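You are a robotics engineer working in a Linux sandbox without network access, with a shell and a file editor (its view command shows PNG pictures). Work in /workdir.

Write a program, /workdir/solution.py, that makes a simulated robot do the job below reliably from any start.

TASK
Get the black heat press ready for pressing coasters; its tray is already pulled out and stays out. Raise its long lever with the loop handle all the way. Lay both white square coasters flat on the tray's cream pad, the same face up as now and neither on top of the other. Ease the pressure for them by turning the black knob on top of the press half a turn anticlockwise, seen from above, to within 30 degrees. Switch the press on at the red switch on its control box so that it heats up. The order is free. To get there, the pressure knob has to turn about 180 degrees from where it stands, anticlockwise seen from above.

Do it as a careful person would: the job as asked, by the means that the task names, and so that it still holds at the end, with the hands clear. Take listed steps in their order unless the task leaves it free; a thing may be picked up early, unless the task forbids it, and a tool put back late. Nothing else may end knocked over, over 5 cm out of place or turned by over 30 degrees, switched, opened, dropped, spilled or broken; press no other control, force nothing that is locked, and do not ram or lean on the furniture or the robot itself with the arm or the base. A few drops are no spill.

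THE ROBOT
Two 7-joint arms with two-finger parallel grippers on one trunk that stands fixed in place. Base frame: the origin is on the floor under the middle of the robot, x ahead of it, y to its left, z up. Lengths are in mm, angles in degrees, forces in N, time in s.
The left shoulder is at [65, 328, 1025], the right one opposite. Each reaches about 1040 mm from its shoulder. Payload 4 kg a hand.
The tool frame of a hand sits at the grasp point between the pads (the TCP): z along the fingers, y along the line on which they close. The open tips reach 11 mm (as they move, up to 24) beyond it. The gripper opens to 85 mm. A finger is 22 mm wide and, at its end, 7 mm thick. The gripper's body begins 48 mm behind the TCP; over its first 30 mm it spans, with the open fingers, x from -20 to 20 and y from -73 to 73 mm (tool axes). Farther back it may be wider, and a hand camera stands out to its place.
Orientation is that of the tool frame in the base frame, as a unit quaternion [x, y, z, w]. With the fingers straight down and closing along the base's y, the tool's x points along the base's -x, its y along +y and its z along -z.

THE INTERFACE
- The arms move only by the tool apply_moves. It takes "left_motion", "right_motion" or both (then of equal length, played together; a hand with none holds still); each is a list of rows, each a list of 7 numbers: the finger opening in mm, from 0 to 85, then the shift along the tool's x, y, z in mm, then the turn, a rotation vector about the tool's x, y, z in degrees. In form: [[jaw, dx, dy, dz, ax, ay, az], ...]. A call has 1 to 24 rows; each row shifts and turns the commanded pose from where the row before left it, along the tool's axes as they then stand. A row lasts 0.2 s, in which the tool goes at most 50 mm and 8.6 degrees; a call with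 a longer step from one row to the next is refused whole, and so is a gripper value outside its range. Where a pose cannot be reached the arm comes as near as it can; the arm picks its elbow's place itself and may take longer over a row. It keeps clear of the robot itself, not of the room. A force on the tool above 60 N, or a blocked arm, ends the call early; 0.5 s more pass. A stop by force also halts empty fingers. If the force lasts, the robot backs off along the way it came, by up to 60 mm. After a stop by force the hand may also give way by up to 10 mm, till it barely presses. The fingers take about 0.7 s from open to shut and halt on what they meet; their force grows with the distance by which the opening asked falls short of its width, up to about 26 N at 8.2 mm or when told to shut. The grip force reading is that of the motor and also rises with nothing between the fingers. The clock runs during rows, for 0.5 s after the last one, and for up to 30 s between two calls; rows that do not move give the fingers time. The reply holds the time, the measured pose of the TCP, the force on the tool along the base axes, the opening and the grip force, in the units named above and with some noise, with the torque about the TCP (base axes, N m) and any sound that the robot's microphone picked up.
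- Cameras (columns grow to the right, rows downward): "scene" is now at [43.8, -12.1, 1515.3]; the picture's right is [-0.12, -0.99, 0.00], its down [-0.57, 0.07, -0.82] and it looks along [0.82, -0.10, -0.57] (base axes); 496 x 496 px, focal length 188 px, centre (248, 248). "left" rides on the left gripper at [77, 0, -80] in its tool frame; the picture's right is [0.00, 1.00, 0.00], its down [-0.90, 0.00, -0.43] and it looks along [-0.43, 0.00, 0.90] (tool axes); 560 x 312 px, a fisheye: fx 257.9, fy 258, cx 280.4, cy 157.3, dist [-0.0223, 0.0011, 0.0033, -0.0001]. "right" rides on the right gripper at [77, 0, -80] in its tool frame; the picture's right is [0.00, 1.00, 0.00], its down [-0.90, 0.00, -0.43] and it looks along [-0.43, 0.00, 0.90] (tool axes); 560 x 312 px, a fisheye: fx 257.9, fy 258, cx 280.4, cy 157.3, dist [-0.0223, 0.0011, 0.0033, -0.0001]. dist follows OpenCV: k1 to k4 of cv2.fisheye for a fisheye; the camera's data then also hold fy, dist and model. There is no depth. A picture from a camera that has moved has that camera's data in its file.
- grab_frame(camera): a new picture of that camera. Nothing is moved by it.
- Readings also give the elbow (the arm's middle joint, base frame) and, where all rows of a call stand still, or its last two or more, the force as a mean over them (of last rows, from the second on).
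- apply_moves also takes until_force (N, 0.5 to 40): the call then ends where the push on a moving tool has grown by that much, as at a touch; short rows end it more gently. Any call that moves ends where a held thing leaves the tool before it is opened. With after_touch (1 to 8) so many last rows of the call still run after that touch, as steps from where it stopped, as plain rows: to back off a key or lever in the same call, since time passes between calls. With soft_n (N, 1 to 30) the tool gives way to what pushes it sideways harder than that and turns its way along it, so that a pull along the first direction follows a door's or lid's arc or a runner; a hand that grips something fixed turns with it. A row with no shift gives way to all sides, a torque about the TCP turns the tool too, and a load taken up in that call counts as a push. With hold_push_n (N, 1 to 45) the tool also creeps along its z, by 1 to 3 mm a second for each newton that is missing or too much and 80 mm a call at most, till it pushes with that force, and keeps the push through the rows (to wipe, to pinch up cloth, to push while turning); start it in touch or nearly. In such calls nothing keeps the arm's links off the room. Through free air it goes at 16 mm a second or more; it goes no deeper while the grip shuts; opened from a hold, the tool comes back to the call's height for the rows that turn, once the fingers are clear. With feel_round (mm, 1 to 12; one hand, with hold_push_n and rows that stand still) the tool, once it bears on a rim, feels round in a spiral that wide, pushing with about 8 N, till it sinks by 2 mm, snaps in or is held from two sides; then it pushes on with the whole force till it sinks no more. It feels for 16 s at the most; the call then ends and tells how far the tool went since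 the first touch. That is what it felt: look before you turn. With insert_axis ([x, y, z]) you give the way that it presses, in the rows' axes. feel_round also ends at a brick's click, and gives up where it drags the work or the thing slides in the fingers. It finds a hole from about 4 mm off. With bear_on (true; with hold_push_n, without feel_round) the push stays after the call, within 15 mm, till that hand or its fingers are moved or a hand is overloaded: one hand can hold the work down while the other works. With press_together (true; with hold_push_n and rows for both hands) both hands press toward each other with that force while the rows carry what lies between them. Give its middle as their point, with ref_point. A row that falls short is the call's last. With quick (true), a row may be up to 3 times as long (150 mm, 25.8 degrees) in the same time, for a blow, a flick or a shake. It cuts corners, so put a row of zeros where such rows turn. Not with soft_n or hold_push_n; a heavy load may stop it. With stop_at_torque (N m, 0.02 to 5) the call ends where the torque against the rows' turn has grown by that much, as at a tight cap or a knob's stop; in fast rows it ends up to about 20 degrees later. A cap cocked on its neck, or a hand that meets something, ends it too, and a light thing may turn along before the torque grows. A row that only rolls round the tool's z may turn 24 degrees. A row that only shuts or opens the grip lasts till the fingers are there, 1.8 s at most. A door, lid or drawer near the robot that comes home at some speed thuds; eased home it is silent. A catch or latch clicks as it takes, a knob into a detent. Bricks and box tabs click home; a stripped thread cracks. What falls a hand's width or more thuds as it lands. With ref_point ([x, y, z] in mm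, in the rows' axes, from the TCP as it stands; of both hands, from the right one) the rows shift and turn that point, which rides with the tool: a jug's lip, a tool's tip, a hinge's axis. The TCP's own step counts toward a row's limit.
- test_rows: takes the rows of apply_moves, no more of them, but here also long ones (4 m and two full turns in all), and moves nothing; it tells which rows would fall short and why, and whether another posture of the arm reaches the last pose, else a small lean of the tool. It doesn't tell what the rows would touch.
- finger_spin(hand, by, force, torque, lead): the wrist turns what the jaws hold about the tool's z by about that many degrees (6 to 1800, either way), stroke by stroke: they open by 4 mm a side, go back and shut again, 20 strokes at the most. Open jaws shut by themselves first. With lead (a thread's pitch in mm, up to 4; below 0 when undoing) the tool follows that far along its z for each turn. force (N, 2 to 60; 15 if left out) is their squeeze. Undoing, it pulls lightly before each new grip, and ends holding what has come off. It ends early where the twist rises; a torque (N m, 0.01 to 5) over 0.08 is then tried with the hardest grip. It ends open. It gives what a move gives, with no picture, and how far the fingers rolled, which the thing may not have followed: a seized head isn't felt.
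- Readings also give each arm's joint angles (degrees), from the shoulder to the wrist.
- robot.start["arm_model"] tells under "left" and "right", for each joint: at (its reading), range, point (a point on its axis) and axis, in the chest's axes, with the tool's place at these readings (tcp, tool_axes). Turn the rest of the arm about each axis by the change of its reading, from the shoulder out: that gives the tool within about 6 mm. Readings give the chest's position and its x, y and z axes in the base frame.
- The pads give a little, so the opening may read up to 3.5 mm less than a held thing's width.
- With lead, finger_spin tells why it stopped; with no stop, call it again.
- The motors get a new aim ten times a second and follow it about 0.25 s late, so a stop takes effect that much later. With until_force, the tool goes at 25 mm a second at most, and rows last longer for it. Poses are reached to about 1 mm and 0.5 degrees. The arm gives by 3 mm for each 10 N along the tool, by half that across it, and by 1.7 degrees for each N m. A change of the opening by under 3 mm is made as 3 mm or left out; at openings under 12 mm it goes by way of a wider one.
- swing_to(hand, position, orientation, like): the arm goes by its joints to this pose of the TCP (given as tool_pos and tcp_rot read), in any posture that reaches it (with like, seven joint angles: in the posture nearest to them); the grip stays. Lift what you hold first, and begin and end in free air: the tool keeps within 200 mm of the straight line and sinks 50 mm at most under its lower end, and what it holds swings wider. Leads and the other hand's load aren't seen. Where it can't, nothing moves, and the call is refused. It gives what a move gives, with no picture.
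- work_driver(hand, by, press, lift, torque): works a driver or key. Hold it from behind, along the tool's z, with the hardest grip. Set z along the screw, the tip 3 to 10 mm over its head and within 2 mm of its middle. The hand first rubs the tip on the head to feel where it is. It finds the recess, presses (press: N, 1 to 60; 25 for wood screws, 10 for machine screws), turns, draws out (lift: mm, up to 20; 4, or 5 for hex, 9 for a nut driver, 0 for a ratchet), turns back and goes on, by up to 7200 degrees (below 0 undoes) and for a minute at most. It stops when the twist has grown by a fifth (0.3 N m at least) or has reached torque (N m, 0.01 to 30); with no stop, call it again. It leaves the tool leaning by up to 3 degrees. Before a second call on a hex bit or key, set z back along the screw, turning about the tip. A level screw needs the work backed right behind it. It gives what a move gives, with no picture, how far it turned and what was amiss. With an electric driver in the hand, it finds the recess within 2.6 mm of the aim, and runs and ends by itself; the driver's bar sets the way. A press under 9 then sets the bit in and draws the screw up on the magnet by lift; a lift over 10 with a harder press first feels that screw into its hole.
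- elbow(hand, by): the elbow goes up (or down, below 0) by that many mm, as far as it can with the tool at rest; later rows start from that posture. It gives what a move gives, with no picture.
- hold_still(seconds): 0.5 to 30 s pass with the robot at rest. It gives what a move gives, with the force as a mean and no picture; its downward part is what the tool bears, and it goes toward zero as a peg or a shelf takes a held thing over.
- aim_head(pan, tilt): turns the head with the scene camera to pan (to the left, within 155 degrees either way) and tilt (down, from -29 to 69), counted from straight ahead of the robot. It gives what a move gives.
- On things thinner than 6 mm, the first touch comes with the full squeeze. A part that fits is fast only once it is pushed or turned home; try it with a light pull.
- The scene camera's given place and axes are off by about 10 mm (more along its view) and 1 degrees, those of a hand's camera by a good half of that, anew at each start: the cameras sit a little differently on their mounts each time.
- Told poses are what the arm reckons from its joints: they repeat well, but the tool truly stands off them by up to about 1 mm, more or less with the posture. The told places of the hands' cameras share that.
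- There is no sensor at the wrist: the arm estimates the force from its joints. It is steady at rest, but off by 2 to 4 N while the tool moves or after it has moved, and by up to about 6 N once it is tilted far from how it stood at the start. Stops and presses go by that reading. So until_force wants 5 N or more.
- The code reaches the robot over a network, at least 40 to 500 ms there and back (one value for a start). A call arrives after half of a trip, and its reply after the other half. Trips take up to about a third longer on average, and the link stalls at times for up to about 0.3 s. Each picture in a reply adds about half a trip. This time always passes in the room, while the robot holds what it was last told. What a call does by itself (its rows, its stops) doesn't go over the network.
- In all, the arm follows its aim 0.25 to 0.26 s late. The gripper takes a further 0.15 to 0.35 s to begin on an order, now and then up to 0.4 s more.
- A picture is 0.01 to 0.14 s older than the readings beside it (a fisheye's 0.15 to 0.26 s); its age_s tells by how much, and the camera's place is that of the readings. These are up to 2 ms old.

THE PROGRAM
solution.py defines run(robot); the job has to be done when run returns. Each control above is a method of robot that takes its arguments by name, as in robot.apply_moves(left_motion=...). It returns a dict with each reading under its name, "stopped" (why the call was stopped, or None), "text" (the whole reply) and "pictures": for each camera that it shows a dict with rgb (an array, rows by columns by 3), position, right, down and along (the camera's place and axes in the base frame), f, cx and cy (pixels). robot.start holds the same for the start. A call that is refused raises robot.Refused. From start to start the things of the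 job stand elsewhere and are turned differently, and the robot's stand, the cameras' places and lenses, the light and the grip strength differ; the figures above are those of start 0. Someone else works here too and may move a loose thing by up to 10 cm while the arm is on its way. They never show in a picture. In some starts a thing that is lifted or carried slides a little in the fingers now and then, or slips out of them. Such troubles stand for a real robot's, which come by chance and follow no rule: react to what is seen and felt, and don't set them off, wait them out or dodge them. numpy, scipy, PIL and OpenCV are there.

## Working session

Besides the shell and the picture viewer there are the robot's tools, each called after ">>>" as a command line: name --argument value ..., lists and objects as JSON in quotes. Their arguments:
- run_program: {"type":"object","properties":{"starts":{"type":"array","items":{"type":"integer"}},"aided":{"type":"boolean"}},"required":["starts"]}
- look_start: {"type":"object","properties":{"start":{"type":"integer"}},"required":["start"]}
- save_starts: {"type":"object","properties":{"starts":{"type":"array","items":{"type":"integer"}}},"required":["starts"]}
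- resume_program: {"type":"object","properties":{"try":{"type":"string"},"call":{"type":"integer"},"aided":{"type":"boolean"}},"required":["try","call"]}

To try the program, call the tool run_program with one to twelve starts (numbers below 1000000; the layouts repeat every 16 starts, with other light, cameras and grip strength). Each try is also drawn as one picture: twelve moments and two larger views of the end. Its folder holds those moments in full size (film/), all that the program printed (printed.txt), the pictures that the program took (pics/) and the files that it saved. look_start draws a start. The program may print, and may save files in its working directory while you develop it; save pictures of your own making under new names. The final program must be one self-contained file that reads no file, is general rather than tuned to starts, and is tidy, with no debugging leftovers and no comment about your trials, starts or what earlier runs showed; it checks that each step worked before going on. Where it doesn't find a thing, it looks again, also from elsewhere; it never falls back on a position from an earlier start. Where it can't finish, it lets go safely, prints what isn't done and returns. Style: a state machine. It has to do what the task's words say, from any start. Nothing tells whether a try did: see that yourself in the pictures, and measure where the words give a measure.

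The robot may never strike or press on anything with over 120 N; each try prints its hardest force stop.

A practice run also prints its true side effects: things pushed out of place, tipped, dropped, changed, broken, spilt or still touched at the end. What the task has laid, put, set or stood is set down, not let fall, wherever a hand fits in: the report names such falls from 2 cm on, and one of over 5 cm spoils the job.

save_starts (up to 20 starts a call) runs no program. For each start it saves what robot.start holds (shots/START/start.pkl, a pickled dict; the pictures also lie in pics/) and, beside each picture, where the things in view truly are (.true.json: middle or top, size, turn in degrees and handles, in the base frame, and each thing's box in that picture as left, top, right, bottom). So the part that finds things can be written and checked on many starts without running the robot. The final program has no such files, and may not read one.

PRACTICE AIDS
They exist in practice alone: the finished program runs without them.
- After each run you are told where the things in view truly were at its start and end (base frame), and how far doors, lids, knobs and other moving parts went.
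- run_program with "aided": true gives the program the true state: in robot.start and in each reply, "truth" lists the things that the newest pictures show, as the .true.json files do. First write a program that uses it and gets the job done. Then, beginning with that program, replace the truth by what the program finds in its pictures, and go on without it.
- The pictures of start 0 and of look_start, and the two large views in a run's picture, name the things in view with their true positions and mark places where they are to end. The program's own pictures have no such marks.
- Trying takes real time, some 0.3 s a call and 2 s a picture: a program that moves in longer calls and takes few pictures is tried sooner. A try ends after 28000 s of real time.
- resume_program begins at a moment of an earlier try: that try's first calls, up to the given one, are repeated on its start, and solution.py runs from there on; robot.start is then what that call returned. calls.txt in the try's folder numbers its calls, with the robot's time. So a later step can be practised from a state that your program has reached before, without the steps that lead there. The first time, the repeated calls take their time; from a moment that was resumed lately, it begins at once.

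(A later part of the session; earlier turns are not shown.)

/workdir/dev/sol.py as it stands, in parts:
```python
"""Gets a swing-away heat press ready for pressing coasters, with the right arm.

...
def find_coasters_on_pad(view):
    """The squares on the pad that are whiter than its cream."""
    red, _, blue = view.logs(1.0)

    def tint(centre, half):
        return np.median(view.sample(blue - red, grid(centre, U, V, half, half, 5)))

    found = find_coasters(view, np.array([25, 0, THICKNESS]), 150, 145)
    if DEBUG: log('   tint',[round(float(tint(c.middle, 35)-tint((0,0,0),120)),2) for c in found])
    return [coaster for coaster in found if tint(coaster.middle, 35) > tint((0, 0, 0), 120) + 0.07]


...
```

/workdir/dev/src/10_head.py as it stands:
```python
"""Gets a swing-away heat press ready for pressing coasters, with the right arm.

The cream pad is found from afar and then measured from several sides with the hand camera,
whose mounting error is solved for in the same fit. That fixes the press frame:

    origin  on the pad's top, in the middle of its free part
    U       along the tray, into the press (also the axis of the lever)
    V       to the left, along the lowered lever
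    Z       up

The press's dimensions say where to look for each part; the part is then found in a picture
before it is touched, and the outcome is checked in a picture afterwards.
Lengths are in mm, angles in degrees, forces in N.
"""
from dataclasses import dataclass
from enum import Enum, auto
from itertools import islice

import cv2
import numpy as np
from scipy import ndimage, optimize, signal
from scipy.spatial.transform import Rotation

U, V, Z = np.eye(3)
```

```bash
cd /workdir/dev; sed -i '/if DEBUG: log/d; /^DEBUG=0/d' src/*.py; sed -i 's/tint((0, 0, 0), 120) + 0.07/tint((0, 0, 0), 120) + 0.1/' src/60_coasters.py; sed -i 's/Gets a swing-away heat press ready/Gets a heat press ready/' src/10_head.py
cat > mk.sh <<'E'
#!/bin/bash
cd /workdir/dev; python3 - <<'P'
import glob
parts=[open(f).read().strip('\n') for f in sorted(glob.glob('src/*.py'))]
open('sol.py','w').write(parts[0]+'\n\n'+'\n\n\n'.join(parts[1:])+'\n')
P
E
./mk.sh; cp sol.py ../solution.py; cd ..; python3 -m py_compile solution.py; python3 -m pyflakes solution.py 2>&1 | head; grep -n "DEBUG\|log(\|open(\|truth" solution.py; awk 'length>112{print FILENAME": "FNR": "length}' solution.py; wc -l solution.py; python3 - <<'E'
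import ast,re
s=open('/workdir/solution.py').read(); t=ast.parse(s)
names=[n.name for n in ast.walk(t) if isinstance(n,(ast.FunctionDef,ast.ClassDef))]+[x.id for n in t.body if isinstance(n,ast.Assign) for x in ast.walk(n.targets[0]) if isinstance(x,ast.Name)]
print([n for n in names if len(re.findall(r'\b'+n+r'\b',s))<2])
E
sed -n '/^class Touch/,/^class Task/p' solution.py; sed -n '/    def check_pad/,/    def way_to_pad/p' solution.py
```

```text
python3.13: No module named pyflakes
197:        return np.moveaxis(np.log(cv2.GaussianBlur(self.rgb.astype(np.float32), (0, 0), blur) + 8), -1, 0)
solution.py: 60: 114
solution.py: 262: 119
solution.py: 272: 113
solution.py: 373: 115
solution.py: 545: 114
solution.py: 595: 115
1075 solution.py
['run', '__post_init__', 'review', 'find_press', 'measure_press', 'raise_lever', 'turn_knob', 'check_pad', 'tidy_pad', 'find_coaster', 'slide_coaster', 'pick_coaster', 'lay_coaster', 'switch_on']
class Touch:
    """The best way to set the shut fingertips on a coaster's top in order to draw it along.

    A steep hand and a spot near the middle are preferred; under the tray or the platen the hand
    has to lie flatter and take the coaster by its rim.
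    """
    ATTITUDES = [tool(-15, 62, 90), tool(-25, 48, 100), tool(-10, 38, 120), tool(-40, 32, 180), tool(-58, 30, 180)]

    def __init__(self, coaster, goal, least_u):
        spots = coaster.face(inset=11.5, step=6)
        spots = spots[spots[:, 0] >= min(least_u, spots[:, 0].max())]
        along_drag = np.linspace(0, 1, 5)[:, None] * (goal - coaster.middle)
        best = -np.inf
        for rank, axes in enumerate(self.ATTITUDES):
            way_in = [12 * Z - 70 * axes[:, 2] + 50 * (Z - U), 12 * Z - 70 * axes[:, 2], 12 * Z]
            path = np.vstack([np.linspace(*way_in[:2], 4), np.linspace(*way_in[1:], 6), along_drag])
            contacts = spots - tip_offset(axes, -Z)
            room = clearance(contacts[:, None] + path, axes).min(1)
            score = np.minimum(room, 7) - 0.04 * np.linalg.norm(spots - coaster.middle, axis=1) - 0.7 * rank
            at = score.argmax()
            if score[at] > best:
                best, self.room = score[at], room[at]
                self.axes, self.spot, self.contact, self.way_in = axes, spots[at], contacts[at], way_in


# ---------------------------------------------------------------------------- the job

# Places for the hand: position, axes and, where the arm swings there, its posture.
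OVER_PAD = ((30, 45, 300), tool(0, 80, 90), (-28, 40, -75, 80, 40, 86, 95))
ROUND_PAD = [((-20, 0, 130), tool(0, 90, 10)), ((-20, -15, 110), tool(0, 90, 90)),
             ((-60, -30, 220), tool(0, 85, 180)), ((-45, 0, 95), tool(0, 60, 180)),
             ((50, 0, 190), tool(0, 45, 180))]
BESIDE_TRAY = ((130, 200, 220), tool(-5, 60, 90), (-22, 40, -88, 102, 60, 56, 48))
OVER_TABLE = [((165, 245, 85), tool(-5, 90, 90)), ((150, 240, 10), tool(-5, 80, 90)),
              ((170, 250, -25), tool(-30, 50, 90)), ((185, 250, -45), tool(-45, 40, 150))]
BEFORE_DISPLAY = ((80, -80, 218), tool(-35, 30, 110), (-49, 48, -82, 119, 125, 44, -25))
BEFORE_SWITCH = ((100, -200, 140), tool(-12, 15, 90))
BEFORE_KNOB = ((190, -90, 430), tool(-35, 25, 170), (-35, 40, -85, 86, 92, 46, -52))
LEVER_POSTURES = np.array([(-15, 80, -98, 126, 163, 63, 0), (-29, 80, -128, 97, 118, 50, -25)])
HEAD_AIMS = [(-25, 45), (0, 50), (-55, 45), (30, 45)]

KNOB_GOAL = 180.0
KNOB_YAWS = (-56.0, -15.0)      # between which the hand is clear of the lever and the control box
PAD_SPOTS = [np.array([40, -68, THICKNESS]), np.array([40, 66, THICKNESS])]
PAD_ROOM = (125.0, 142.0)       # half the size of the part of the pad where coasters belong
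CARRY_HEIGHT = 16.0             # of a held coaster's far edge
CARRY_TILT = 42.0
TRIES = 4


class Task(Enum):
    def check_pad(self):
        """Looks at what lies on the pad, and decides what to move next and where to."""
        hand = self.hand
        hand.grip(OPEN)
        hand.swing(*OVER_PAD)
        lying = find_coasters_on_pad(hand.look())[:2]
        if len(lying) == 2:
            astray = [c for c in lying if not c.lies_within(*PAD_ROOM) or lying[0].overlaps(lying[1])]
            if not astray:
                return self.finish_task()
            self.coaster = astray[0]
            other = next(c for c in lying if c is not self.coaster)
            self.spot = max(PAD_SPOTS, key=lambda spot: np.linalg.norm(spot - other.middle))
            return State.TIDY_PAD
        free = [spot for spot in PAD_SPOTS if all(np.linalg.norm(spot - c.middle) > 120 for c in lying)]
        if free:
            self.spot = free[0]
            return State.FIND_COASTER
        self.coaster = lying[0]
        self.spot = min(PAD_SPOTS, key=lambda spot: np.linalg.norm(spot - self.coaster.middle))
        return State.TIDY_PAD

    def tidy_pad(self):
        self.drag(self.spot)
        return State.CHECK_PAD

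    def pick_place(self, coaster):
        """Where a coaster has to lie for picking: over the table's edge, but safely balanced."""
        return np.array([self.table_edge + 13, np.clip(coaster.middle[1], 265, 290), coaster.middle[2]])

    def find_coaster(self):
        hand = self.hand
        if hand.position[1] < PAD_WIDTH / 2:
            hand.go(*BESIDE_TRAY[:2])
        for pose in OVER_TABLE:
            hand.go(*pose, jaw=OPEN)
            view = hand.look()
            self.table_edge = self.table_edge or find_table_edge(view)
            found = find_coasters(view, np.array([250, 220, TABLE + THICKNESS]), 105, 115)
            if found and self.table_edge:
                break
        else:
            raise Trouble("No coaster is in sight beside the press.")
        self.coaster = min(found, key=lambda c: np.abs(c.middle - self.pick_place(c)) @ (1, 2.5, 0))
        off = self.coaster.middle - self.pick_place(self.coaster)
        return State.PICK_COASTER if abs(off[0]) < 4.5 and abs(off[1]) < 12 else State.SLIDE_COASTER

    def coaster_has_moved(self):
        """Looks at the coaster from close by, unless it has just been found again where it was missed."""
        found_again = self.missed and np.linalg.norm(self.missed.middle - self.coaster.middle) < 5
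        self.missed = None if found_again or is_still_there(self.hand.look(), self.coaster) else self.coaster
        return self.missed is not None

    def count_approach(self):
        self.approaches += 1
        if self.approaches % 12 == 0:
            raise Trouble("A coaster does not come to where it is wanted.")

    def drag(self, goal, least_u=-np.inf):
        """Draws the coaster toward a goal with the fingertips on its top, which keep behind least_u."""
        hand = self.hand
        self.count_approach()
        touch = Touch(self.coaster, goal, least_u)
        if touch.room < -3:
            raise Trouble("A coaster lies where the hand does not fit.")
        hand.go(touch.contact + touch.way_in[0], touch.axes, jaw=0)
        hand.go(touch.contact + touch.way_in[1], touch.axes)
        if hand.feel([(touch.contact + touch.way_in[2], touch.axes)], step=5, force=15):
            raise Trouble("Something is in the hand's way to a coaster.")
        if not hand.feel([(touch.contact - 14 * Z, touch.axes)], step=2, force=7):
            raise Trouble("The fingertips met nothing.")
        if not self.coaster_has_moved():
            shift = goal - self.coaster.middle
            shift[0] = max(shift[0], least_u - touch.spot[0])
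            press = dict(hold_push_n=7, insert_axis=(-Z @ touch.axes).tolist())
            hand.play(hand.still(3), **press)
            hand.play(hand.rows([(hand.position + shift, hand.axes)], step=4), **press)
        end = hand.position
        hand.follow([(end + touch.way_in[2], touch.axes)], step=5)
        hand.follow([(end + offset, touch.axes) for offset in touch.way_in[1::-1]], step=25)

    def slide_coaster(self):
        self.drag(self.pick_place(self.coaster), least_u=self.table_edge + 10)
        return State.FIND_COASTER

    def pick_coaster(self):
        hand = self.hand
        self.count_approach()
        pinch = Pinch(self.coaster, self.table_edge)
        edge = pinch.far_edge
        under, axes = pinch.pose(edge, 18, slope=4)
        hand.go(under + 70 * Z - 10 * U, turn(V, 30) @ axes, jaw=45)
        if self.coaster_has_moved():
            return State.FIND_COASTER
        hand.go(under - 40 * U + 20 * Z, turn(V, 12) @ axes)
        hand.go(under - 40 * U, axes, step=20)
        hand.go(under, axes, step=8)
        hand.follow([pinch.pose(edge, 18, slope=14)], step=4)
        hand.grip(0)
        if not hand.holds_coaster:
            raise Trouble("The fingers missed the coaster.")
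        self.pinch = pinch
        hand.follow([pinch.pose(edge + 6 * Z, 20)], step=4)
        return State.LAY_COASTER

    def way_to_pad(self):
```

```bash
cd /workdir; cmp solution.py dev/sol.py && echo same; wc -l solution.py; sed -n 1,330p solution.py
```

```text
same
1075 solution.py
"""Gets a heat press ready for pressing coasters, with the right arm.

The cream pad is found from afar and then measured from several sides with the hand camera,
whose mounting error is solved for in the same fit. That fixes the press frame:

    origin  on the pad's top, in the middle of its free part
    U       along the tray, into the press (also the axis of the lever)
    V       to the left, along the lowered lever
    Z       up

The press's dimensions say where to look for each part; the part is then found in a picture
before it is touched, and the outcome is checked in a picture afterwards.
Lengths are in mm, angles in degrees, forces in N.
"""
from dataclasses import dataclass
from enum import Enum, auto
from itertools import islice

import cv2
import numpy as np
from scipy import ndimage, optimize, signal
from scipy.spatial.transform import Rotation

U, V, Z = np.eye(3)

# The press, in the press frame.
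PAD_WIDTH = 294.0
PAD_FRONT = -127.5                          # U of the pad's free end
PAD_REAR = 185.0                            # U at which the platen begins to hide the pad
TABLE = -92.0                               # Z of the top that the press stands on
LEVER_PIVOT = np.array([375.0, 0.0, 288.0])
LEVER_SLOPE = 5.3                           # of the lowered lever
LEVER_TRAVEL = 75.0
LOOP_HALF_WIDTH = 50.0                      # from the lever to either bar of the loop
LOOP_RADIUS = 206.0                         # from the pivot to the middle of those bars
KNOB_TOP = np.array([375.0, -218.0, 346.0])
LABEL_RADIUS = 17.5
SWITCH = np.array([193.0, -213.0, 124.0])
DISPLAY = np.array([263.0, -161.0, 190.0])
DISPLAY_UP = np.array([0.0, -0.6, 0.8])

# What stands round the coasters: boxes, each given by its lowest and its highest corner.
OBSTACLES = np.array([((-135, -152, -28), (255, 152, 0)),       # the tray
                      ((185, -152, 45), (565, 152, 95)),        # the raised platen
                      ((155, -270, -800), (900, 380, TABLE)),   # the cabinet under the press
                      ((310, 220, -72), (900, 900, -50)),       # the white top beside it
                      ((312, 258, -50), (900, 900, 15)),        # the rack of rolls on that
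                      ((270, 258, 15), (900, 900, 260))])

# The coasters.
SIDE = 95.0
THICKNESS = 5.0
CORNER_RADIUS = 10.0

# The hand.
OPEN = 85.0
MOUNT_SPREAD = np.array([5, 5, 5, 0.6, 0.6, 0.6])   # expected error of the camera's told place
HAND_BALLS = np.array([                     # that cover the shut hand: x, y, z (tool axes), radius
    (0, 0, 0, 12), (0, 0, -70, 25), (0, 0, -110, 39), (0, 0, -150, 39), (0, 0, -190, 39), (0, 0, -250, 44),
    (0, 18, -20, 13), (0, -18, -20, 13), (0, 40, -40, 13), (0, -40, -40, 13), (0, 50, -57, 14), (0, -50, -57, 14),
    (83, 0, -92, 22), (-42, 0, -97, 20), (66, 30, -160, 18), (66, -30, -160, 18)], float)


class Trouble(Exception):
    """A step did not work out."""


# ---------------------------------------------------------------------------- geometry

def unit(vector):
    return np.asarray(vector, float) / np.linalg.norm(vector)


def turn(axis, angle):
    """Rotation matrix for a turn about an axis."""
    return Rotation.from_rotvec(unit(axis) * np.radians(angle)).as_matrix()


def wrap(angle, period=360.0):
    return (angle + period / 2) % period - period / 2


def heading(vector):
    return float(np.degrees(np.arctan2(vector[1], vector[0])))


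def grid(centre, first, second, half_first, half_second, step):
    """Evenly spaced points on a rectangle, indexed along its first and second direction."""
    a, b = (np.arange(-half, half + step / 2, step) for half in (half_first, half_second))
    return np.asarray(centre, float) + a[:, None, None] * first + b[None, :, None] * second


def angle_between(axes, other):
    return np.degrees(Rotation.from_matrix(axes.T @ other).magnitude())


def tool(yaw, pitch, roll):
    """Tool axes: fingers along U, turned left by yaw and dipped by pitch.

    The camera is underneath at roll 0, on the left at roll 90 and on top at roll 180.
    """
    return turn(Z, yaw) @ turn(V, pitch) @ turn(U, roll) @ np.column_stack([-Z, V, U])


@dataclass
class Frame:
    """An upright frame, given by its origin and yaw in the robot's base frame."""
    origin: np.ndarray
    yaw: float

    def __post_init__(self):
        self.axes = turn(Z, self.yaw)

    def to_base(self, points):
        return self.origin + np.asarray(points, float) @ self.axes.T

    def from_base(self, points):
        return (np.asarray(points, float) - self.origin) @ self.axes


BASE = Frame(np.zeros(3), 0.0)


class View:
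    """A picture with its camera placed in a frame; mount corrects the told place of the camera."""

    def __init__(self, picture, frame, mount=np.zeros(6), fingers_shut=False):
        self.picture = picture
        self.fingers_shut = fingers_shut
        self.rgb = picture["rgb"]
        self.focal = np.array([picture["f"], picture.get("fy", picture["f"])])
        self.centre = np.array([picture["cx"], picture["cy"]])
        self.dist = picture.get("dist")
        told = frame.axes.T @ np.column_stack([picture[axis] for axis in ("right", "down", "along")])
        self.eye = frame.from_base(picture["position"]) + told @ mount[:3]
        self.axes = told @ Rotation.from_rotvec(np.radians(mount[3:])).as_matrix()

    def _stretch(self, angle):
        return 1 + sum(k * angle ** (2 * i + 2) for i, k in enumerate(self.dist))

    def pixels(self, points):
        local = (np.asarray(points, float) - self.eye) @ self.axes
        if self.dist is None:
            return self.centre + self.focal * local[..., :2] / np.maximum(local[..., 2:], 1e-3)
        off_axis = np.linalg.norm(local[..., :2], axis=-1, keepdims=True) + 1e-9
        angle = np.arctan2(off_axis, local[..., 2:])
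        return self.centre + self.focal * local[..., :2] / off_axis * angle * self._stretch(angle)

    def rays(self, pixels):
        flat = (np.asarray(pixels, float) - self.centre) / self.focal
        radius = np.linalg.norm(flat, axis=-1, keepdims=True) + 1e-9
        if self.dist is None:
            angle = np.arctan(radius)
        else:
            angle = radius
            for _ in range(6):
                angle = radius / self._stretch(angle)
        return np.concatenate([flat / radius * np.sin(angle), np.cos(angle)], -1) @ self.axes.T

    def on_plane(self, pixels, level, normal=Z):
        """The points of a plane that these pixels show."""
        rays = self.rays(pixels)
        return self.eye + rays * ((level - self.eye @ normal) / (rays @ normal))[..., None]

    def shows(self, points, margin=3):
        """Whether a hand camera has these points in its picture, clear of the fingers."""
        pixels = self.pixels(points)
        height, width = self.rgb.shape[:2]
        inside = ((pixels >= margin) & (pixels < np.array([width, height]) - 1 - margin)).all(-1)
        inside &= np.linalg.norm(pixels - self.centre, axis=-1) < width / 2 - 2 * margin
        local = (np.asarray(points, float) - self.eye) @ self.axes
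        aside, down, ahead = np.abs(local[..., 0]), local[..., 1], local[..., 2]
        if self.fingers_shut:
            return inside & ((down < 0.11 * ahead) | ((aside > 0.15 * ahead) & (down < 0.36 * ahead)))
        return inside & ((down < 0.14 * ahead) | (aside < 0.24 * ahead))

    def hides(self, points):
        """Whether an obstacle stands between the camera and these points."""
        sight = np.asarray(points, float) - self.eye + 1e-9
        hidden = np.zeros(sight.shape[:-1], bool)
        for low, high in OBSTACLES:
            first, second = (low - self.eye) / sight, (high - self.eye) / sight
            enters, leaves = np.minimum(first, second).max(-1), np.maximum(first, second).min(-1)
            hidden |= np.maximum(enters, 0) < np.minimum(leaves, 1)
        return hidden

    def sample(self, image, points):
        """Values of an image (the picture or a map made from it) at points in space."""
        pixels = self.pixels(points)
        where = [pixels[..., 1], pixels[..., 0]]
        planes = [ndimage.map_coordinates(plane.astype(np.float32), where, order=1, mode="nearest")
                  for plane in np.moveaxis(np.atleast_3d(image), -1, 0)]
        return np.stack(planes, -1) if image.ndim == 3 else planes[0]

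    def logs(self, blur):
        """Logarithms of red, green and blue: light and colour cast only add to them."""
        return np.moveaxis(np.log(cv2.GaussianBlur(self.rgb.astype(np.float32), (0, 0), blur) + 8), -1, 0)


# ---------------------------------------------------------------------------- finding the pad

def find_pad(picture):
    """Rough press frame from one picture: a level cream rectangle with the dark platen at one end."""
    view = View(picture, BASE)
    red, green, blue = view.logs(1.2)
    lit = green > np.percentile(green, 90) - 0.8
    cream = np.where(lit, 2 * green - red - blue, -1.0)
    best_fill, best = 0.88, None
    for level in np.median(cream[lit]) + np.arange(-0.04, 0.13, 0.015):
        mask = cv2.morphologyEx((cream > level).astype(np.uint8), cv2.MORPH_OPEN, np.ones((5, 5)))
        for outline in cv2.findContours(mask, cv2.RETR_EXTERNAL, cv2.CHAIN_APPROX_NONE)[0]:
            if cv2.contourArea(outline) < 800:
                continue
            fill, frame = pad_from_outline(view, outline[:, 0], red)
            if fill > best_fill:
                best_fill, best = fill, frame
    return best


def pad_from_outline(view, outline, redness):
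    """How well an outline fills a rectangle of the pad's shape, and the frame that follows from it."""
    rays = view.rays(outline)
    if rays[:, 2].max() > -0.2:
        return 0.0, None
    flat = (rays[:, :2] / -rays[:, 2:] * 1000).astype(np.float32)
    box = cv2.minAreaRect(flat)
    corners = np.column_stack([cv2.boxPoints(box), np.full(4, -1000.0)]) / 1000
    middle = corners.mean(0)
    ends = [(corners[i], corners[i - 1]) for i in range(4)]
    spread = np.linspace(1.1, 1.7, 7)[:, None, None]
    beyond = [middle + spread * (np.linspace(a, b, 12)[3:-3] - middle) for a, b in ends]
    a, b = ends[int(np.argmin([np.median(view.sample(redness, view.eye + side)) for side in beyond]))]
    scale = PAD_WIDTH / np.linalg.norm(a - b)
    inward = (a + b) / 2 - middle
    length = 2 * scale * np.linalg.norm(inward)
    origin = view.eye + scale * (middle - inward) - PAD_FRONT * unit(inward)
    if not (0.9 < length / (PAD_REAR - PAD_FRONT) < 1.2 and 550 < origin[2] < 1050):
        return 0.0, None
    return cv2.contourArea(flat) / (box[1][0] * box[1][1]), Frame(origin, heading(inward))


def platen_is_behind_pad(view):
    """Whether the dark platen lies where the frame has it, which tells the pad's ends apart."""
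    red = view.logs(1.0)[0]
    pad, platen = (np.median(view.sample(red, grid(centre, U, V, 20, 110, 5)))
                   for centre in ((0, 0, 0), (PAD_REAR + 50, 0, 85)))
    return pad - platen > 0.9


def pad_edge_pixels(view, reach):
    """Pixels on the pad's three free edges, each with its edge's outward direction and offset."""
    red, green, blue = view.logs(0.8)
    padness = green + 1.5 * (2 * green - red - blue)
    half = PAD_WIDTH / 2
    found = []
    for outward, level, along, first, last in ((-U, -PAD_FRONT, V, -half, half),
                                               (V, half, U, PAD_FRONT, PAD_REAR),
                                               (-V, half, U, PAD_FRONT, PAD_REAR)):
        for place in np.linspace(first + 15 + reach / 2, last - 15 - reach / 2, 16):
            spot = outward * level + along * place
            pixel_size = 1 / np.linalg.norm(view.pixels(spot + outward) - view.pixels(spot))
            line = spot + np.arange(-reach - 3 * pixel_size, reach + 3 * pixel_size, pixel_size / 4)[:, None] * outward
            line = line[view.shows(line)]
            if len(line) < 24:
                continue
            strip = line + np.linspace(-6, 6, 7)[:, None, None] * along
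            profile = view.sample(padness, strip).mean(0)
            fall = profile[:-12] - profile[12:]
            peaks = signal.find_peaks(fall, height=0.12, prominence=0.05)[0]
            if len(peaks):
                around = slice(peaks[0], peaks[0] + 13)
                weight = np.abs(np.gradient(view.sample(view.rgb, strip[:, around]).mean(0), axis=0)).sum(1) ** 2
                found.append([*view.pixels(weight @ line[around] / weight.sum()), *outward, level, pixel_size])
    return np.array(found).reshape(-1, 7)


def measure_pad(pictures, frame, mount, reaches):
    """Press frame and camera mount that best explain the pad's edges in hand-camera pictures."""
    def misfit(guess):
        trial, parts = Frame(guess[:3], guess[3]), [0.3 * guess[4:] / MOUNT_SPREAD]
        for picture, edge in zip(pictures, edges):
            points = View(picture, trial, guess[4:]).on_plane(edge[:, :2], 0.0)
            parts.append(((points * edge[:, 2:5]).sum(1) - edge[:, 5]) / edge[:, 6])
        return np.concatenate(parts)

    for reach in reaches:
        edges = [pad_edge_pixels(View(picture, frame, mount), reach) for picture in pictures]
        guess = np.r_[frame.origin, frame.yaw, mount]
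        for loss, scale in (("soft_l1", 2.0), ("cauchy", 0.6)):
            fit = optimize.least_squares(misfit, guess, loss=loss, f_scale=scale, x_scale="jac")
            guess = fit.x
        frame, mount = Frame(guess[:3], guess[3]), guess[4:]
    fitting = np.vstack(edges)[np.abs(fit.fun[6:]) < 1.5, 2:5]
    if min((fitting @ outward > 0).sum() for outward in (-U, V, -V)) < 4 * len(pictures):
        raise Trouble("The pad's edges are not where the pad was expected.")
    return frame, mount


# ---------------------------------------------------------------------------- reading the controls

def lever_point(angle, along_axis, radius):
    """A point in the plane of the loop, with the lever raised by an angle."""
    return LEVER_PIVOT + along_axis * U + radius * turn(U, angle + LEVER_SLOPE) @ V


def lever_angle(view):
    """How far the lever is raised, from its black loop against the wall; None if it is not seen."""
    brightness = view.logs(0.8)[1]
    angles, contrasts = np.arange(-6.0, LEVER_TRAVEL + 8, 0.25), []
    for angle in angles:
        bars = np.array([[lever_point(angle, side * LOOP_HALF_WIDTH, LOOP_RADIUS + extra)
                          for extra in (-20, 0, 20)] for side in (-1, 1)])
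        across = turn(U, angle + LEVER_SLOPE) @ Z
        samples = view.sample(brightness, bars + np.arange(-24, 25, 8)[:, None, None, None] * across).mean(-1)
        wall = min(samples[:2].max(), samples[5:].max())
        contrasts.append((wall - samples[2:5].mean(0)).min() if view.shows(bars).all() else 0.0)
    contrasts = np.array(contrasts)
    return float(angles[contrasts > 0.9 * contrasts.max()].mean()) if contrasts.max() > 0.5 else None


def find_knob(view):
    """Middle of the knob's white label and the heading of the red arrow on it; None if not seen."""
    points = grid(KNOB_TOP, U, V, 60, 60, 0.5)
    red, green, _ = (view.sample(plane, points) for plane in view.logs(0.6))
    radius = np.linalg.norm(grid((0, 0, 0), U, V, 26, 26, 0.5), axis=-1)
    label = np.abs(radius - LABEL_RADIUS + 2.5) < 2.5
    rim = np.abs(radius - LABEL_RADIUS - 2.5) < 2.5
    contrast = cv2.filter2D(red, -1, (label / label.sum() - rim / rim.sum()).astype(np.float32))
    middle = points[np.unravel_index(contrast.argmax(), contrast.shape)]
    on_label = np.linalg.norm(points - middle, axis=-1) < LABEL_RADIUS - 1.5
```

>>> run_program --starts '[200,201,202,203,204,205,206,207,208,209,210,211]'

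```text
start 200: the program ran to its end; ended at 358 s after 189 calls; force stops 0; side effects: none; picture: runs/026_start200/film.png
truly, at the start (base frame, mm): heat press lever middle [704.0, 98.0, 1115.0], turned to -0.0 degrees (shut 0.0, open 75.0); blank coaster middle [496.0, 91.0, 722.0], turned 139.0 degrees; heat press pad top [549.0, -278.0, 812.0], turned -45.0 degrees; blank coaster middle [580.0, 0.0, 722.0], turned -45.0 degrees; pressure knob middle [969.0, -170.0, 1145.0], turned to -0.0 degrees (shut -270.0, open 270.0); pearl vinyl roll middle [545.0, 401.0, 1018.0], turned -45.0 degrees; roll end cap middle [413.0, 269.0, 908.0], turned -45.0 degrees; opal vinyl roll middle [582.0, 365.0, 1021.0], turned -45.0 degrees; pale vinyl roll middle [541.0, 398.0, 965.0], turned -45.0 degrees; roll end cap middle [451.0, 233.0, 909.0], turned -45.0 degrees; bronze vinyl roll middle [577.0, 361.0, 965.0], turned -45.0 degrees; glitter gold vinyl roll middle [529.0, 385.0, 908.0], turned -45.0 degrees; satin black vinyl roll middle [634.0, 302.0, 1027.0], turned -45.0 degrees; roll end cap middle [555.0, 140.0, 1027.0], turned -45.0 degrees; glitter purple vinyl roll middle [567.0, 350.0, 909.0], turned -45.0 degrees; roll end cap middle [507.0, 174.0, 917.0], turned -45.0 degrees
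truly, at the end (base frame, mm): heat press lever middle [797.0, 4.0, 1259.0], turned to 74.9 degrees (shut 0.0, open 75.0); blank coaster middle [625.0, -293.0, 814.0], turned 170.0 degrees; heat press pad top [549.0, -278.0, 812.0], turned -45.0 degrees; blank coaster middle [531.0, -201.0, 814.0], turned -14.0 degrees; pressure knob middle [969.0, -170.0, 1145.0], turned to -181.0 degrees (shut -270.0, open 270.0); red power switch middle [839.0, -291.0, 938.0], turned to 22.0 degrees (shut 0.0, open 22.0); pearl vinyl roll middle [545.0, 401.0, 1018.0], turned -45.0 degrees; roll end cap middle [413.0, 269.0, 908.0], turned -45.0 degrees; opal vinyl roll middle [582.0, 365.0, 1021.0], turned -45.0 degrees; pale vinyl roll middle [541.0, 398.0, 965.0], turned -45.0 degrees; roll end cap middle [451.0, 233.0, 909.0], turned -45.0 degrees; bronze vinyl roll middle [577.0, 361.0, 965.0], turned -45.0 degrees; glitter gold vinyl roll middle [529.0, 385.0, 908.0], turned -45.0 degrees; satin black vinyl roll middle [634.0, 302.0, 1027.0], turned -45.0 degrees; roll end cap middle [555.0, 140.0, 1027.0], turned -45.0 degrees; glitter purple vinyl roll middle [567.0, 350.0, 909.0], turned -45.0 degrees
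truly, parts that move: heat press lever turns from 0 (shut) to 75 (open) degrees: -0 at the start, -0 to 75 on the way, 74.9 at the end; pressure knob turns from -270 (shut) to 270 (open) degrees: -0 at the start, -181.4 to 0.4 on the way, -181 at the end; red power switch turns from 0 (shut) to 22 (open) degrees: -0 at the start, -0 to 22 on the way, 22 at the end; heat press tray slides from 0 (shut) to 310 (open) mm: 310 at the start, 310 to 310 on the way, 310 at the end; heat press start key slides from 0 (shut) to 2 (open) mm: -0 at the start, -0 to -0 on the way, -0 at the end; heat press plus key slides from 0 (shut) to 2 (open) mm: -0 at the start, -0 to -0 on the way, -0 at the end; toggle link turns from -3 (shut) to 140 (open) degrees: -0 at the start, -0 to 132.8 on the way, 132.7 at the end; heat press swing arm turns from 0 (shut) to 46 (open) degrees: -0 at the start, -0 to -0 on the way, -0 at the end
The press is ready.

start 201: the program ran to its end; ended at 369 s after 171 calls; force stops 0; side effects: none; picture: runs/026_start201/film.png
truly, at the start (base frame, mm): heat press lever middle [704.0, 98.0, 1115.0], turned to -0.0 degrees (shut 0.0, open 75.0); blank coaster middle [513.0, 99.0, 722.0], turned -144.0 degrees; heat press pad top [549.0, -279.0, 812.0], turned -45.0 degrees; blank coaster middle [580.0, 0.0, 722.0], turned -45.0 degrees; pressure knob middle [969.0, -170.0, 1145.0], turned to -0.0 degrees (shut -270.0, open 270.0); red power switch middle [839.0, -292.0, 937.0], turned to -0.0 degrees (shut 0.0, open 22.0); pearl vinyl roll middle [545.0, 401.0, 1018.0], turned -45.0 degrees; roll end cap middle [413.0, 269.0, 908.0], turned -45.0 degrees; opal vinyl roll middle [582.0, 365.0, 1021.0], turned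 -45.0 degrees; pale vinyl roll middle [541.0, 398.0, 965.0], turned -45.0 degrees; roll end cap middle [451.0, 233.0, 909.0], turned -45.0 degrees; bronze vinyl roll middle [577.0, 361.0, 965.0], turned -45.0 degrees; glitter gold vinyl roll middle [529.0, 385.0, 908.0], turned -45.0 degrees; satin black vinyl roll middle [634.0, 302.0, 1027.0], turned -45.0 degrees; roll end cap middle [555.0, 140.0, 1027.0], turned -45.0 degrees; glitter purple vinyl roll middle [567.0, 350.0, 909.0], turned -45.0 degrees
truly, at the end (base frame, mm): heat press lever middle [797.0, 4.0, 1259.0], turned to 74.9 degrees (shut 0.0, open 75.0); blank coaster middle [626.0, -288.0, 814.0], turned -106.0 degrees; heat press pad top [550.0, -279.0, 812.0], turned -45.0 degrees; blank coaster middle [531.0, -193.0, 814.0], turned -13.0 degrees; pressure knob middle [969.0, -170.0, 1145.0], turned to -177.9 degrees (shut -270.0, open 270.0); red power switch middle [839.0, -292.0, 938.0], turned to 22.0 degrees (shut 0.0, open 22.0); pearl vinyl roll middle [545.0, 401.0, 1018.0], turned -45.0 degrees; roll end cap middle [413.0, 269.0, 908.0], turned -45.0 degrees; opal vinyl roll middle [582.0, 365.0, 1021.0], turned -45.0 degrees; pale vinyl roll middle [541.0, 398.0, 965.0], turned -45.0 degrees; roll end cap middle [451.0, 233.0, 909.0], turned -45.0 degrees; bronze vinyl roll middle [577.0, 361.0, 965.0], turned -45.0 degrees; glitter gold vinyl roll middle [529.0, 385.0, 908.0], turned -45.0 degrees; satin black vinyl roll middle [634.0, 302.0, 1027.0], turned -45.0 degrees; roll end cap middle [555.0, 140.0, 1027.0], turned -45.0 degrees; glitter purple vinyl roll middle [567.0, 350.0, 909.0], turned -45.0 degrees
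truly, parts that move: heat press lever turns from 0 (shut) to 75 (open) degrees: -0 at the start, -0 to 75 on the way, 74.9 at the end; pressure knob turns from -270 (shut) to 270 (open) degrees: -0 at the start, -178.2 to 0.4 on the way, -177.9 at the end; red power switch turns from 0 (shut) to 22 (open) degrees: -0 at the start, -0 to 22 on the way, 22 at the end; heat press tray slides from 0 (shut) to 310 (open) mm: 310 at the start, 310 to 310 on the way, 310 at the end; heat press start key slides from 0 (shut) to 2 (open) mm: -0 at the start, -0 to -0 on the way, -0 at the end; heat press plus key slides from 0 (shut) to 2 (open) mm: -0 at the start, -0 to -0 on the way, -0 at the end; toggle link turns from -3 (shut) to 140 (open) degrees: -0 at the start, -0 to 132.8 on the way, 132.7 at the end; heat press swing arm turns from 0 (shut) to 46 (open) degrees: -0 at the start, -0 to -0 on the way, -0 at the end
The press is ready.

start 202: the program ran to its end; ended at 344 s after 168 calls; force stops 0; side effects: none; picture: runs/026_start202/film.png
truly, at the start (base frame, mm): heat press lever middle [704.0, 98.0, 1115.0], turned to -0.0 degrees (shut 0.0, open 75.0); blank coaster middle [518.0, 110.0, 722.0], turned -141.0 degrees; heat press pad top [549.0, -279.0, 812.0], turned -45.0 degrees; blank coaster middle [580.0, 0.0, 722.0], turned -45.0 degrees; pressure knob middle [969.0, -170.0, 1145.0], turned to -0.0 degrees (shut -270.0, open 270.0); red power switch middle [839.0, -292.0, 937.0], turned to -0.0 degrees (shut 0.0, open 22.0); pearl vinyl roll middle [545.0, 401.0, 1018.0], turned -45.0 degrees; roll end cap middle [413.0, 269.0, 908.0], turned -45.0 degrees; opal vinyl roll middle [582.0, 365.0, 1021.0], turned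 -45.0 degrees; pale vinyl roll middle [541.0, 398.0, 965.0], turned -45.0 degrees; roll end cap middle [451.0, 233.0, 909.0], turned -45.0 degrees; bronze vinyl roll middle [577.0, 361.0, 965.0], turned -45.0 degrees; glitter gold vinyl roll middle [529.0, 385.0, 908.0], turned -45.0 degrees; satin black vinyl roll middle [634.0, 302.0, 1027.0], turned -45.0 degrees; roll end cap middle [555.0, 140.0, 1027.0], turned -45.0 degrees; glitter purple vinyl roll middle [567.0, 350.0, 909.0], turned -45.0 degrees
truly, at the end (base frame, mm): heat press lever middle [797.0, 4.0, 1259.0], turned to 74.9 degrees (shut 0.0, open 75.0); blank coaster middle [625.0, -290.0, 814.0], turned -104.0 degrees; heat press pad top [549.0, -279.0, 812.0], turned -45.0 degrees; blank coaster middle [533.0, -199.0, 814.0], turned -15.0 degrees; pressure knob middle [969.0, -170.0, 1145.0], turned to -180.9 degrees (shut -270.0, open 270.0); red power switch middle [839.0, -292.0, 938.0], turned to 22.0 degrees (shut 0.0, open 22.0); pearl vinyl roll middle [545.0, 401.0, 1018.0], turned -45.0 degrees; roll end cap middle [413.0, 269.0, 908.0], turned -45.0 degrees; opal vinyl roll middle [582.0, 365.0, 1021.0], turned -45.0 degrees; pale vinyl roll middle [541.0, 398.0, 965.0], turned -45.0 degrees; roll end cap middle [451.0, 233.0, 909.0], turned -45.0 degrees; bronze vinyl roll middle [577.0, 361.0, 965.0], turned -45.0 degrees; glitter gold vinyl roll middle [529.0, 385.0, 908.0], turned -45.0 degrees; satin black vinyl roll middle [634.0, 302.0, 1027.0], turned -45.0 degrees; roll end cap middle [555.0, 140.0, 1027.0], turned -45.0 degrees; glitter purple vinyl roll middle [567.0, 350.0, 909.0], turned -45.0 degrees
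truly, parts that move: heat press lever turns from 0 (shut) to 75 (open) degrees: -0 at the start, -0 to 75 on the way, 74.9 at the end; pressure knob turns from -270 (shut) to 270 (open) degrees: -0 at the start, -181.2 to 0.9 on the way, -180.9 at the end; red power switch turns from 0 (shut) to 22 (open) degrees: -0 at the start, -0 to 22 on the way, 22 at the end; heat press tray slides from 0 (shut) to 310 (open) mm: 310 at the start, 310 to 310 on the way, 310 at the end; heat press start key slides from 0 (shut) to 2 (open) mm: -0 at the start, -0 to -0 on the way, -0 at the end; heat press plus key slides from 0 (shut) to 2 (open) mm: -0 at the start, -0 to -0 on the way, -0 at the end; toggle link turns from -3 (shut) to 140 (open) degrees: -0 at the start, -0 to 132.8 on the way, 132.7 at the end; heat press swing arm turns from 0 (shut) to 46 (open) degrees: -0 at the start, -0 to -0 on the way, -0 at the end
The press is ready.

start 203: the program ran to its end; ended at 411 s after 186 calls; force stops 0; side effects: none; picture: runs/026_start203/film.png
truly, at the start (base frame, mm): heat press lever middle [704.0, 98.0, 1115.0], turned to -0.0 degrees (shut 0.0, open 75.0); blank coaster middle [509.0, 78.0, 722.0], turned -45.0 degrees; heat press pad top [549.0, -279.0, 812.0], turned -45.0 degrees; blank coaster middle [617.0, 33.0, 722.0], turned -45.0 degrees; pressure knob middle [969.0, -170.0, 1145.0], turned to -0.0 degrees (shut -270.0, open 270.0); red power switch middle [839.0, -292.0, 937.0], turned to -0.0 degrees (shut 0.0, open 22.0); pearl vinyl roll middle [545.0, 401.0, 1018.0], turned -45.0 degrees; roll end cap middle [413.0, 269.0, 908.0], turned -45.0 degrees; opal vinyl roll middle [582.0, 365.0, 1021.0], turned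 -45.0 degrees; pale vinyl roll middle [541.0, 398.0, 965.0], turned -45.0 degrees; roll end cap middle [451.0, 233.0, 909.0], turned -45.0 degrees; bronze vinyl roll middle [577.0, 361.0, 965.0], turned -45.0 degrees; glitter gold vinyl roll middle [529.0, 385.0, 908.0], turned -45.0 degrees; satin black vinyl roll middle [634.0, 302.0, 1027.0], turned -45.0 degrees; roll end cap middle [555.0, 140.0, 1027.0], turned -45.0 degrees; glitter purple vinyl roll middle [567.0, 350.0, 909.0], turned -45.0 degrees
truly, at the end (base frame, mm): heat press lever middle [797.0, 4.0, 1259.0], turned to 74.9 degrees (shut 0.0, open 75.0); blank coaster middle [627.0, -294.0, 814.0], turned -16.0 degrees; heat press pad top [549.0, -279.0, 812.0], turned -45.0 degrees; blank coaster middle [532.0, -192.0, 814.0], turned -15.0 degrees; pressure knob middle [969.0, -170.0, 1145.0], turned to -179.2 degrees (shut -270.0, open 270.0); red power switch middle [839.0, -291.0, 938.0], turned to 22.0 degrees (shut 0.0, open 22.0); pearl vinyl roll middle [545.0, 401.0, 1018.0], turned -45.0 degrees; roll end cap middle [413.0, 269.0, 908.0], turned -45.0 degrees; opal vinyl roll middle [582.0, 365.0, 1021.0], turned -45.0 degrees; pale vinyl roll middle [541.0, 398.0, 965.0], turned -45.0 degrees; roll end cap middle [451.0, 233.0, 909.0], turned -45.0 degrees; bronze vinyl roll middle [577.0, 361.0, 965.0], turned -45.0 degrees; glitter gold vinyl roll middle [529.0, 385.0, 908.0], turned -45.0 degrees; satin black vinyl roll middle [634.0, 302.0, 1027.0], turned -45.0 degrees; roll end cap middle [555.0, 140.0, 1027.0], turned -45.0 degrees; glitter purple vinyl roll middle [567.0, 350.0, 909.0], turned -45.0 degrees
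truly, parts that move: heat press lever turns from 0 (shut) to 75 (open) degrees: -0 at the start, -0 to 75 on the way, 74.9 at the end; pressure knob turns from -270 (shut) to 270 (open) degrees: -0 at the start, -179.6 to 0.7 on the way, -179.2 at the end; red power switch turns from 0 (shut) to 22 (open) degrees: -0 at the start, -0 to 22 on the way, 22 at the end; heat press tray slides from 0 (shut) to 310 (open) mm: 310 at the start, 310 to 310 on the way, 310 at the end; heat press start key slides from 0 (shut) to 2 (open) mm: -0 at the start, -0 to -0 on the way, -0 at the end; heat press plus key slides from 0 (shut) to 2 (open) mm: -0 at the start, -0 to -0 on the way, -0 at the end; toggle link turns from -3 (shut) to 140 (open) degrees: -0 at the start, -0 to 132.8 on the way, 132.7 at the end; heat press swing arm turns from 0 (shut) to 46 (open) degrees: -0 at the start, -0 to -0 on the way, -0 at the end
The press is ready.

start 204: the program ran to its end; ended at 368 s after 174 calls; force stops 0; side effects: none; picture: runs/026_start204/film.png
truly, at the start (base frame, mm): heat press lever middle [704.0, 98.0, 1115.0], turned to -0.0 degrees (shut 0.0, open 75.0); blank coaster middle [523.0, 107.0, 722.0], turned 50.0 degrees; heat press pad top [549.0, -279.0, 812.0], turned -45.0 degrees; blank coaster middle [633.0, 46.0, 722.0], turned 39.0 degrees; pressure knob middle [969.0, -170.0, 1145.0], turned to -0.0 degrees (shut -270.0, open 270.0); red power switch middle [839.0, -292.0, 937.0], turned to -0.0 degrees (shut 0.0, open 22.0); pearl vinyl roll middle [545.0, 401.0, 1018.0], turned -45.0 degrees; roll end cap middle [413.0, 269.0, 908.0], turned -45.0 degrees; opal vinyl roll middle [582.0, 365.0, 1021.0], turned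 -45.0 degrees; pale vinyl roll middle [541.0, 398.0, 965.0], turned -45.0 degrees; roll end cap middle [451.0, 233.0, 909.0], turned -45.0 degrees; bronze vinyl roll middle [577.0, 361.0, 965.0], turned -45.0 degrees; glitter gold vinyl roll middle [529.0, 385.0, 908.0], turned -45.0 degrees; satin black vinyl roll middle [634.0, 302.0, 1027.0], turned -45.0 degrees; roll end cap middle [555.0, 140.0, 1027.0], turned -45.0 degrees; glitter purple vinyl roll middle [567.0, 350.0, 909.0], turned -45.0 degrees
truly, at the end (base frame, mm): heat press lever middle [797.0, 4.0, 1259.0], turned to 74.9 degrees (shut 0.0, open 75.0); blank coaster middle [626.0, -290.0, 814.0], turned 79.0 degrees; heat press pad top [549.0, -279.0, 812.0], turned -45.0 degrees; blank coaster middle [531.0, -194.0, 814.0], turned 76.0 degrees; pressure knob middle [969.0, -170.0, 1145.0], turned to -178.5 degrees (shut -270.0, open 270.0); red power switch middle [839.0, -291.0, 938.0], turned to 22.0 degrees (shut 0.0, open 22.0); pearl vinyl roll middle [545.0, 401.0, 1018.0], turned -45.0 degrees; roll end cap middle [413.0, 269.0, 908.0], turned -45.0 degrees; opal vinyl roll middle [582.0, 365.0, 1021.0], turned -45.0 degrees; pale vinyl roll middle [541.0, 398.0, 965.0], turned -45.0 degrees; roll end cap middle [451.0, 233.0, 909.0], turned -45.0 degrees; bronze vinyl roll middle [577.0, 361.0, 965.0], turned -45.0 degrees; glitter gold vinyl roll middle [529.0, 385.0, 908.0], turned -45.0 degrees; satin black vinyl roll middle [634.0, 302.0, 1027.0], turned -45.0 degrees; roll end cap middle [555.0, 140.0, 1027.0], turned -45.0 degrees; glitter purple vinyl roll middle [567.0, 350.0, 909.0], turned -45.0 degrees
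truly, parts that move: heat press lever turns from 0 (shut) to 75 (open) degrees: -0 at the start, -0 to 75 on the way, 74.9 at the end; pressure knob turns from -270 (shut) to 270 (open) degrees: -0 at the start, -178.9 to 0.4 on the way, -178.5 at the end; red power switch turns from 0 (shut) to 22 (open) degrees: -0 at the start, -0 to 22 on the way, 22 at the end; heat press tray slides from 0 (shut) to 310 (open) mm: 310 at the start, 310 to 310 on the way, 310 at the end; heat press start key slides from 0 (shut) to 2 (open) mm: -0 at the start, -0 to -0 on the way, -0 at the end; heat press plus key slides from 0 (shut) to 2 (open) mm: -0 at the start, -0 to -0 on the way, -0 at the end; toggle link turns from -3 (shut) to 140 (open) degrees: -0 at the start, -0 to 132.8 on the way, 132.7 at the end; heat press swing arm turns from 0 (shut) to 46 (open) degrees: -0 at the start, -0 to -0 on the way, -0 at the end
The press is ready.

start 205: the program ran to its end; ended at 332 s after 176 calls; force stops 0; side effects: none; picture: runs/026_start205/film.png
truly, at the start (base frame, mm): heat press lever middle [704.0, 98.0, 1115.0], turned to -0.0 degrees (shut 0.0, open 75.0); blank coaster middle [488.0, 78.0, 722.0], turned 56.0 degrees; heat press pad top [549.0, -278.0, 812.0], turned -45.0 degrees; blank coaster middle [580.0, 0.0, 722.0], turned -45.0 degrees; pressure knob middle [969.0, -170.0, 1145.0], turned to -0.0 degrees (shut -270.0, open 270.0); red power switch middle [839.0, -292.0, 937.0], turned to -0.0 degrees (shut 0.0, open 22.0); pearl vinyl roll middle [545.0, 401.0, 1018.0], turned -45.0 degrees; roll end cap middle [413.0, 269.0, 908.0], turned -45.0 degrees; opal vinyl roll middle [582.0, 365.0, 1021.0], turned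 -45.0 degrees; pale vinyl roll middle [541.0, 398.0, 965.0], turned -45.0 degrees; roll end cap middle [451.0, 233.0, 909.0], turned -45.0 degrees; bronze vinyl roll middle [577.0, 361.0, 965.0], turned -45.0 degrees; glitter gold vinyl roll middle [529.0, 385.0, 908.0], turned -45.0 degrees; satin black vinyl roll middle [634.0, 302.0, 1027.0], turned -45.0 degrees; roll end cap middle [555.0, 140.0, 1027.0], turned -45.0 degrees; glitter purple vinyl roll middle [567.0, 350.0, 909.0], turned -45.0 degrees
truly, at the end (base frame, mm): heat press lever middle [797.0, 4.0, 1259.0], turned to 74.9 degrees (shut 0.0, open 75.0); blank coaster middle [623.0, -288.0, 814.0], turned 80.0 degrees; heat press pad top [549.0, -278.0, 812.0], turned -45.0 degrees; blank coaster middle [532.0, -201.0, 814.0], turned -10.0 degrees; pressure knob middle [969.0, -170.0, 1145.0], turned to -182.0 degrees (shut -270.0, open 270.0); red power switch middle [839.0, -291.0, 938.0], turned to 22.0 degrees (shut 0.0, open 22.0); pearl vinyl roll middle [545.0, 401.0, 1018.0], turned -45.0 degrees; roll end cap middle [413.0, 269.0, 908.0], turned -45.0 degrees; opal vinyl roll middle [582.0, 365.0, 1021.0], turned -45.0 degrees; pale vinyl roll middle [541.0, 398.0, 965.0], turned -45.0 degrees; roll end cap middle [451.0, 233.0, 909.0], turned -45.0 degrees; bronze vinyl roll middle [577.0, 361.0, 965.0], turned -45.0 degrees; glitter gold vinyl roll middle [529.0, 385.0, 908.0], turned -45.0 degrees; satin black vinyl roll middle [634.0, 302.0, 1027.0], turned -45.0 degrees; roll end cap middle [555.0, 140.0, 1027.0], turned -45.0 degrees; glitter purple vinyl roll middle [567.0, 350.0, 909.0], turned -45.0 degrees
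truly, parts that move: heat press lever turns from 0 (shut) to 75 (open) degrees: -0 at the start, -0 to 75 on the way, 74.9 at the end; pressure knob turns from -270 (shut) to 270 (open) degrees: -0 at the start, -182.5 to 0.6 on the way, -182 at the end; red power switch turns from 0 (shut) to 22 (open) degrees: -0 at the start, -0 to 22 on the way, 22 at the end; heat press tray slides from 0 (shut) to 310 (open) mm: 310 at the start, 310 to 310 on the way, 310 at the end; heat press start key slides from 0 (shut) to 2 (open) mm: -0 at the start, -0 to -0 on the way, -0 at the end; heat press plus key slides from 0 (shut) to 2 (open) mm: -0 at the start, -0 to -0 on the way, -0 at the end; toggle link turns from -3 (shut) to 140 (open) degrees: -0 at the start, -0 to 132.8 on the way, 132.7 at the end; heat press swing arm turns from 0 (shut) to 46 (open) degrees: -0 at the start, -0 to -0 on the way, -0 at the end
The press is ready.

start 206: the program ran to its end; ended at 332 s after 173 calls; force stops 0; side effects: none; picture: runs/026_start206/film.png
truly, at the start (base frame, mm): heat press lever middle [669.0, 134.0, 1115.0], turned to -0.0 degrees (shut 0.0, open 75.0); blank coaster middle [499.0, 151.0, 722.0], turned 140.0 degrees; heat press pad top [514.0, -243.0, 812.0], turned -45.0 degrees; blank coaster middle [544.0, 35.0, 722.0], turned -45.0 degrees; pressure knob middle [934.0, -135.0, 1145.0], turned to -0.0 degrees (shut -270.0, open 270.0); red power switch middle [803.0, -257.0, 937.0], turned to -0.0 degrees (shut 0.0, open 22.0); pearl vinyl roll middle [509.0, 436.0, 1018.0], turned -45.0 degrees; opal vinyl roll middle [547.0, 400.0, 1021.0], turned -45.0 degrees; roll end cap middle [378.0, 304.0, 908.0], turned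 -45.0 degrees; pale vinyl roll middle [505.0, 433.0, 965.0], turned -45.0 degrees; roll end cap middle [416.0, 269.0, 909.0], turned -45.0 degrees; roll end cap middle [520.0, 176.0, 1027.0], turned -45.0 degrees; bronze vinyl roll middle [542.0, 396.0, 965.0], turned -45.0 degrees; satin black vinyl roll middle [598.0, 337.0, 1027.0], turned -45.0 degrees; roll end cap middle [511.0, 171.0, 973.0], turned -45.0 degrees; roll end cap middle [471.0, 209.0, 917.0], turned -45.0 degrees
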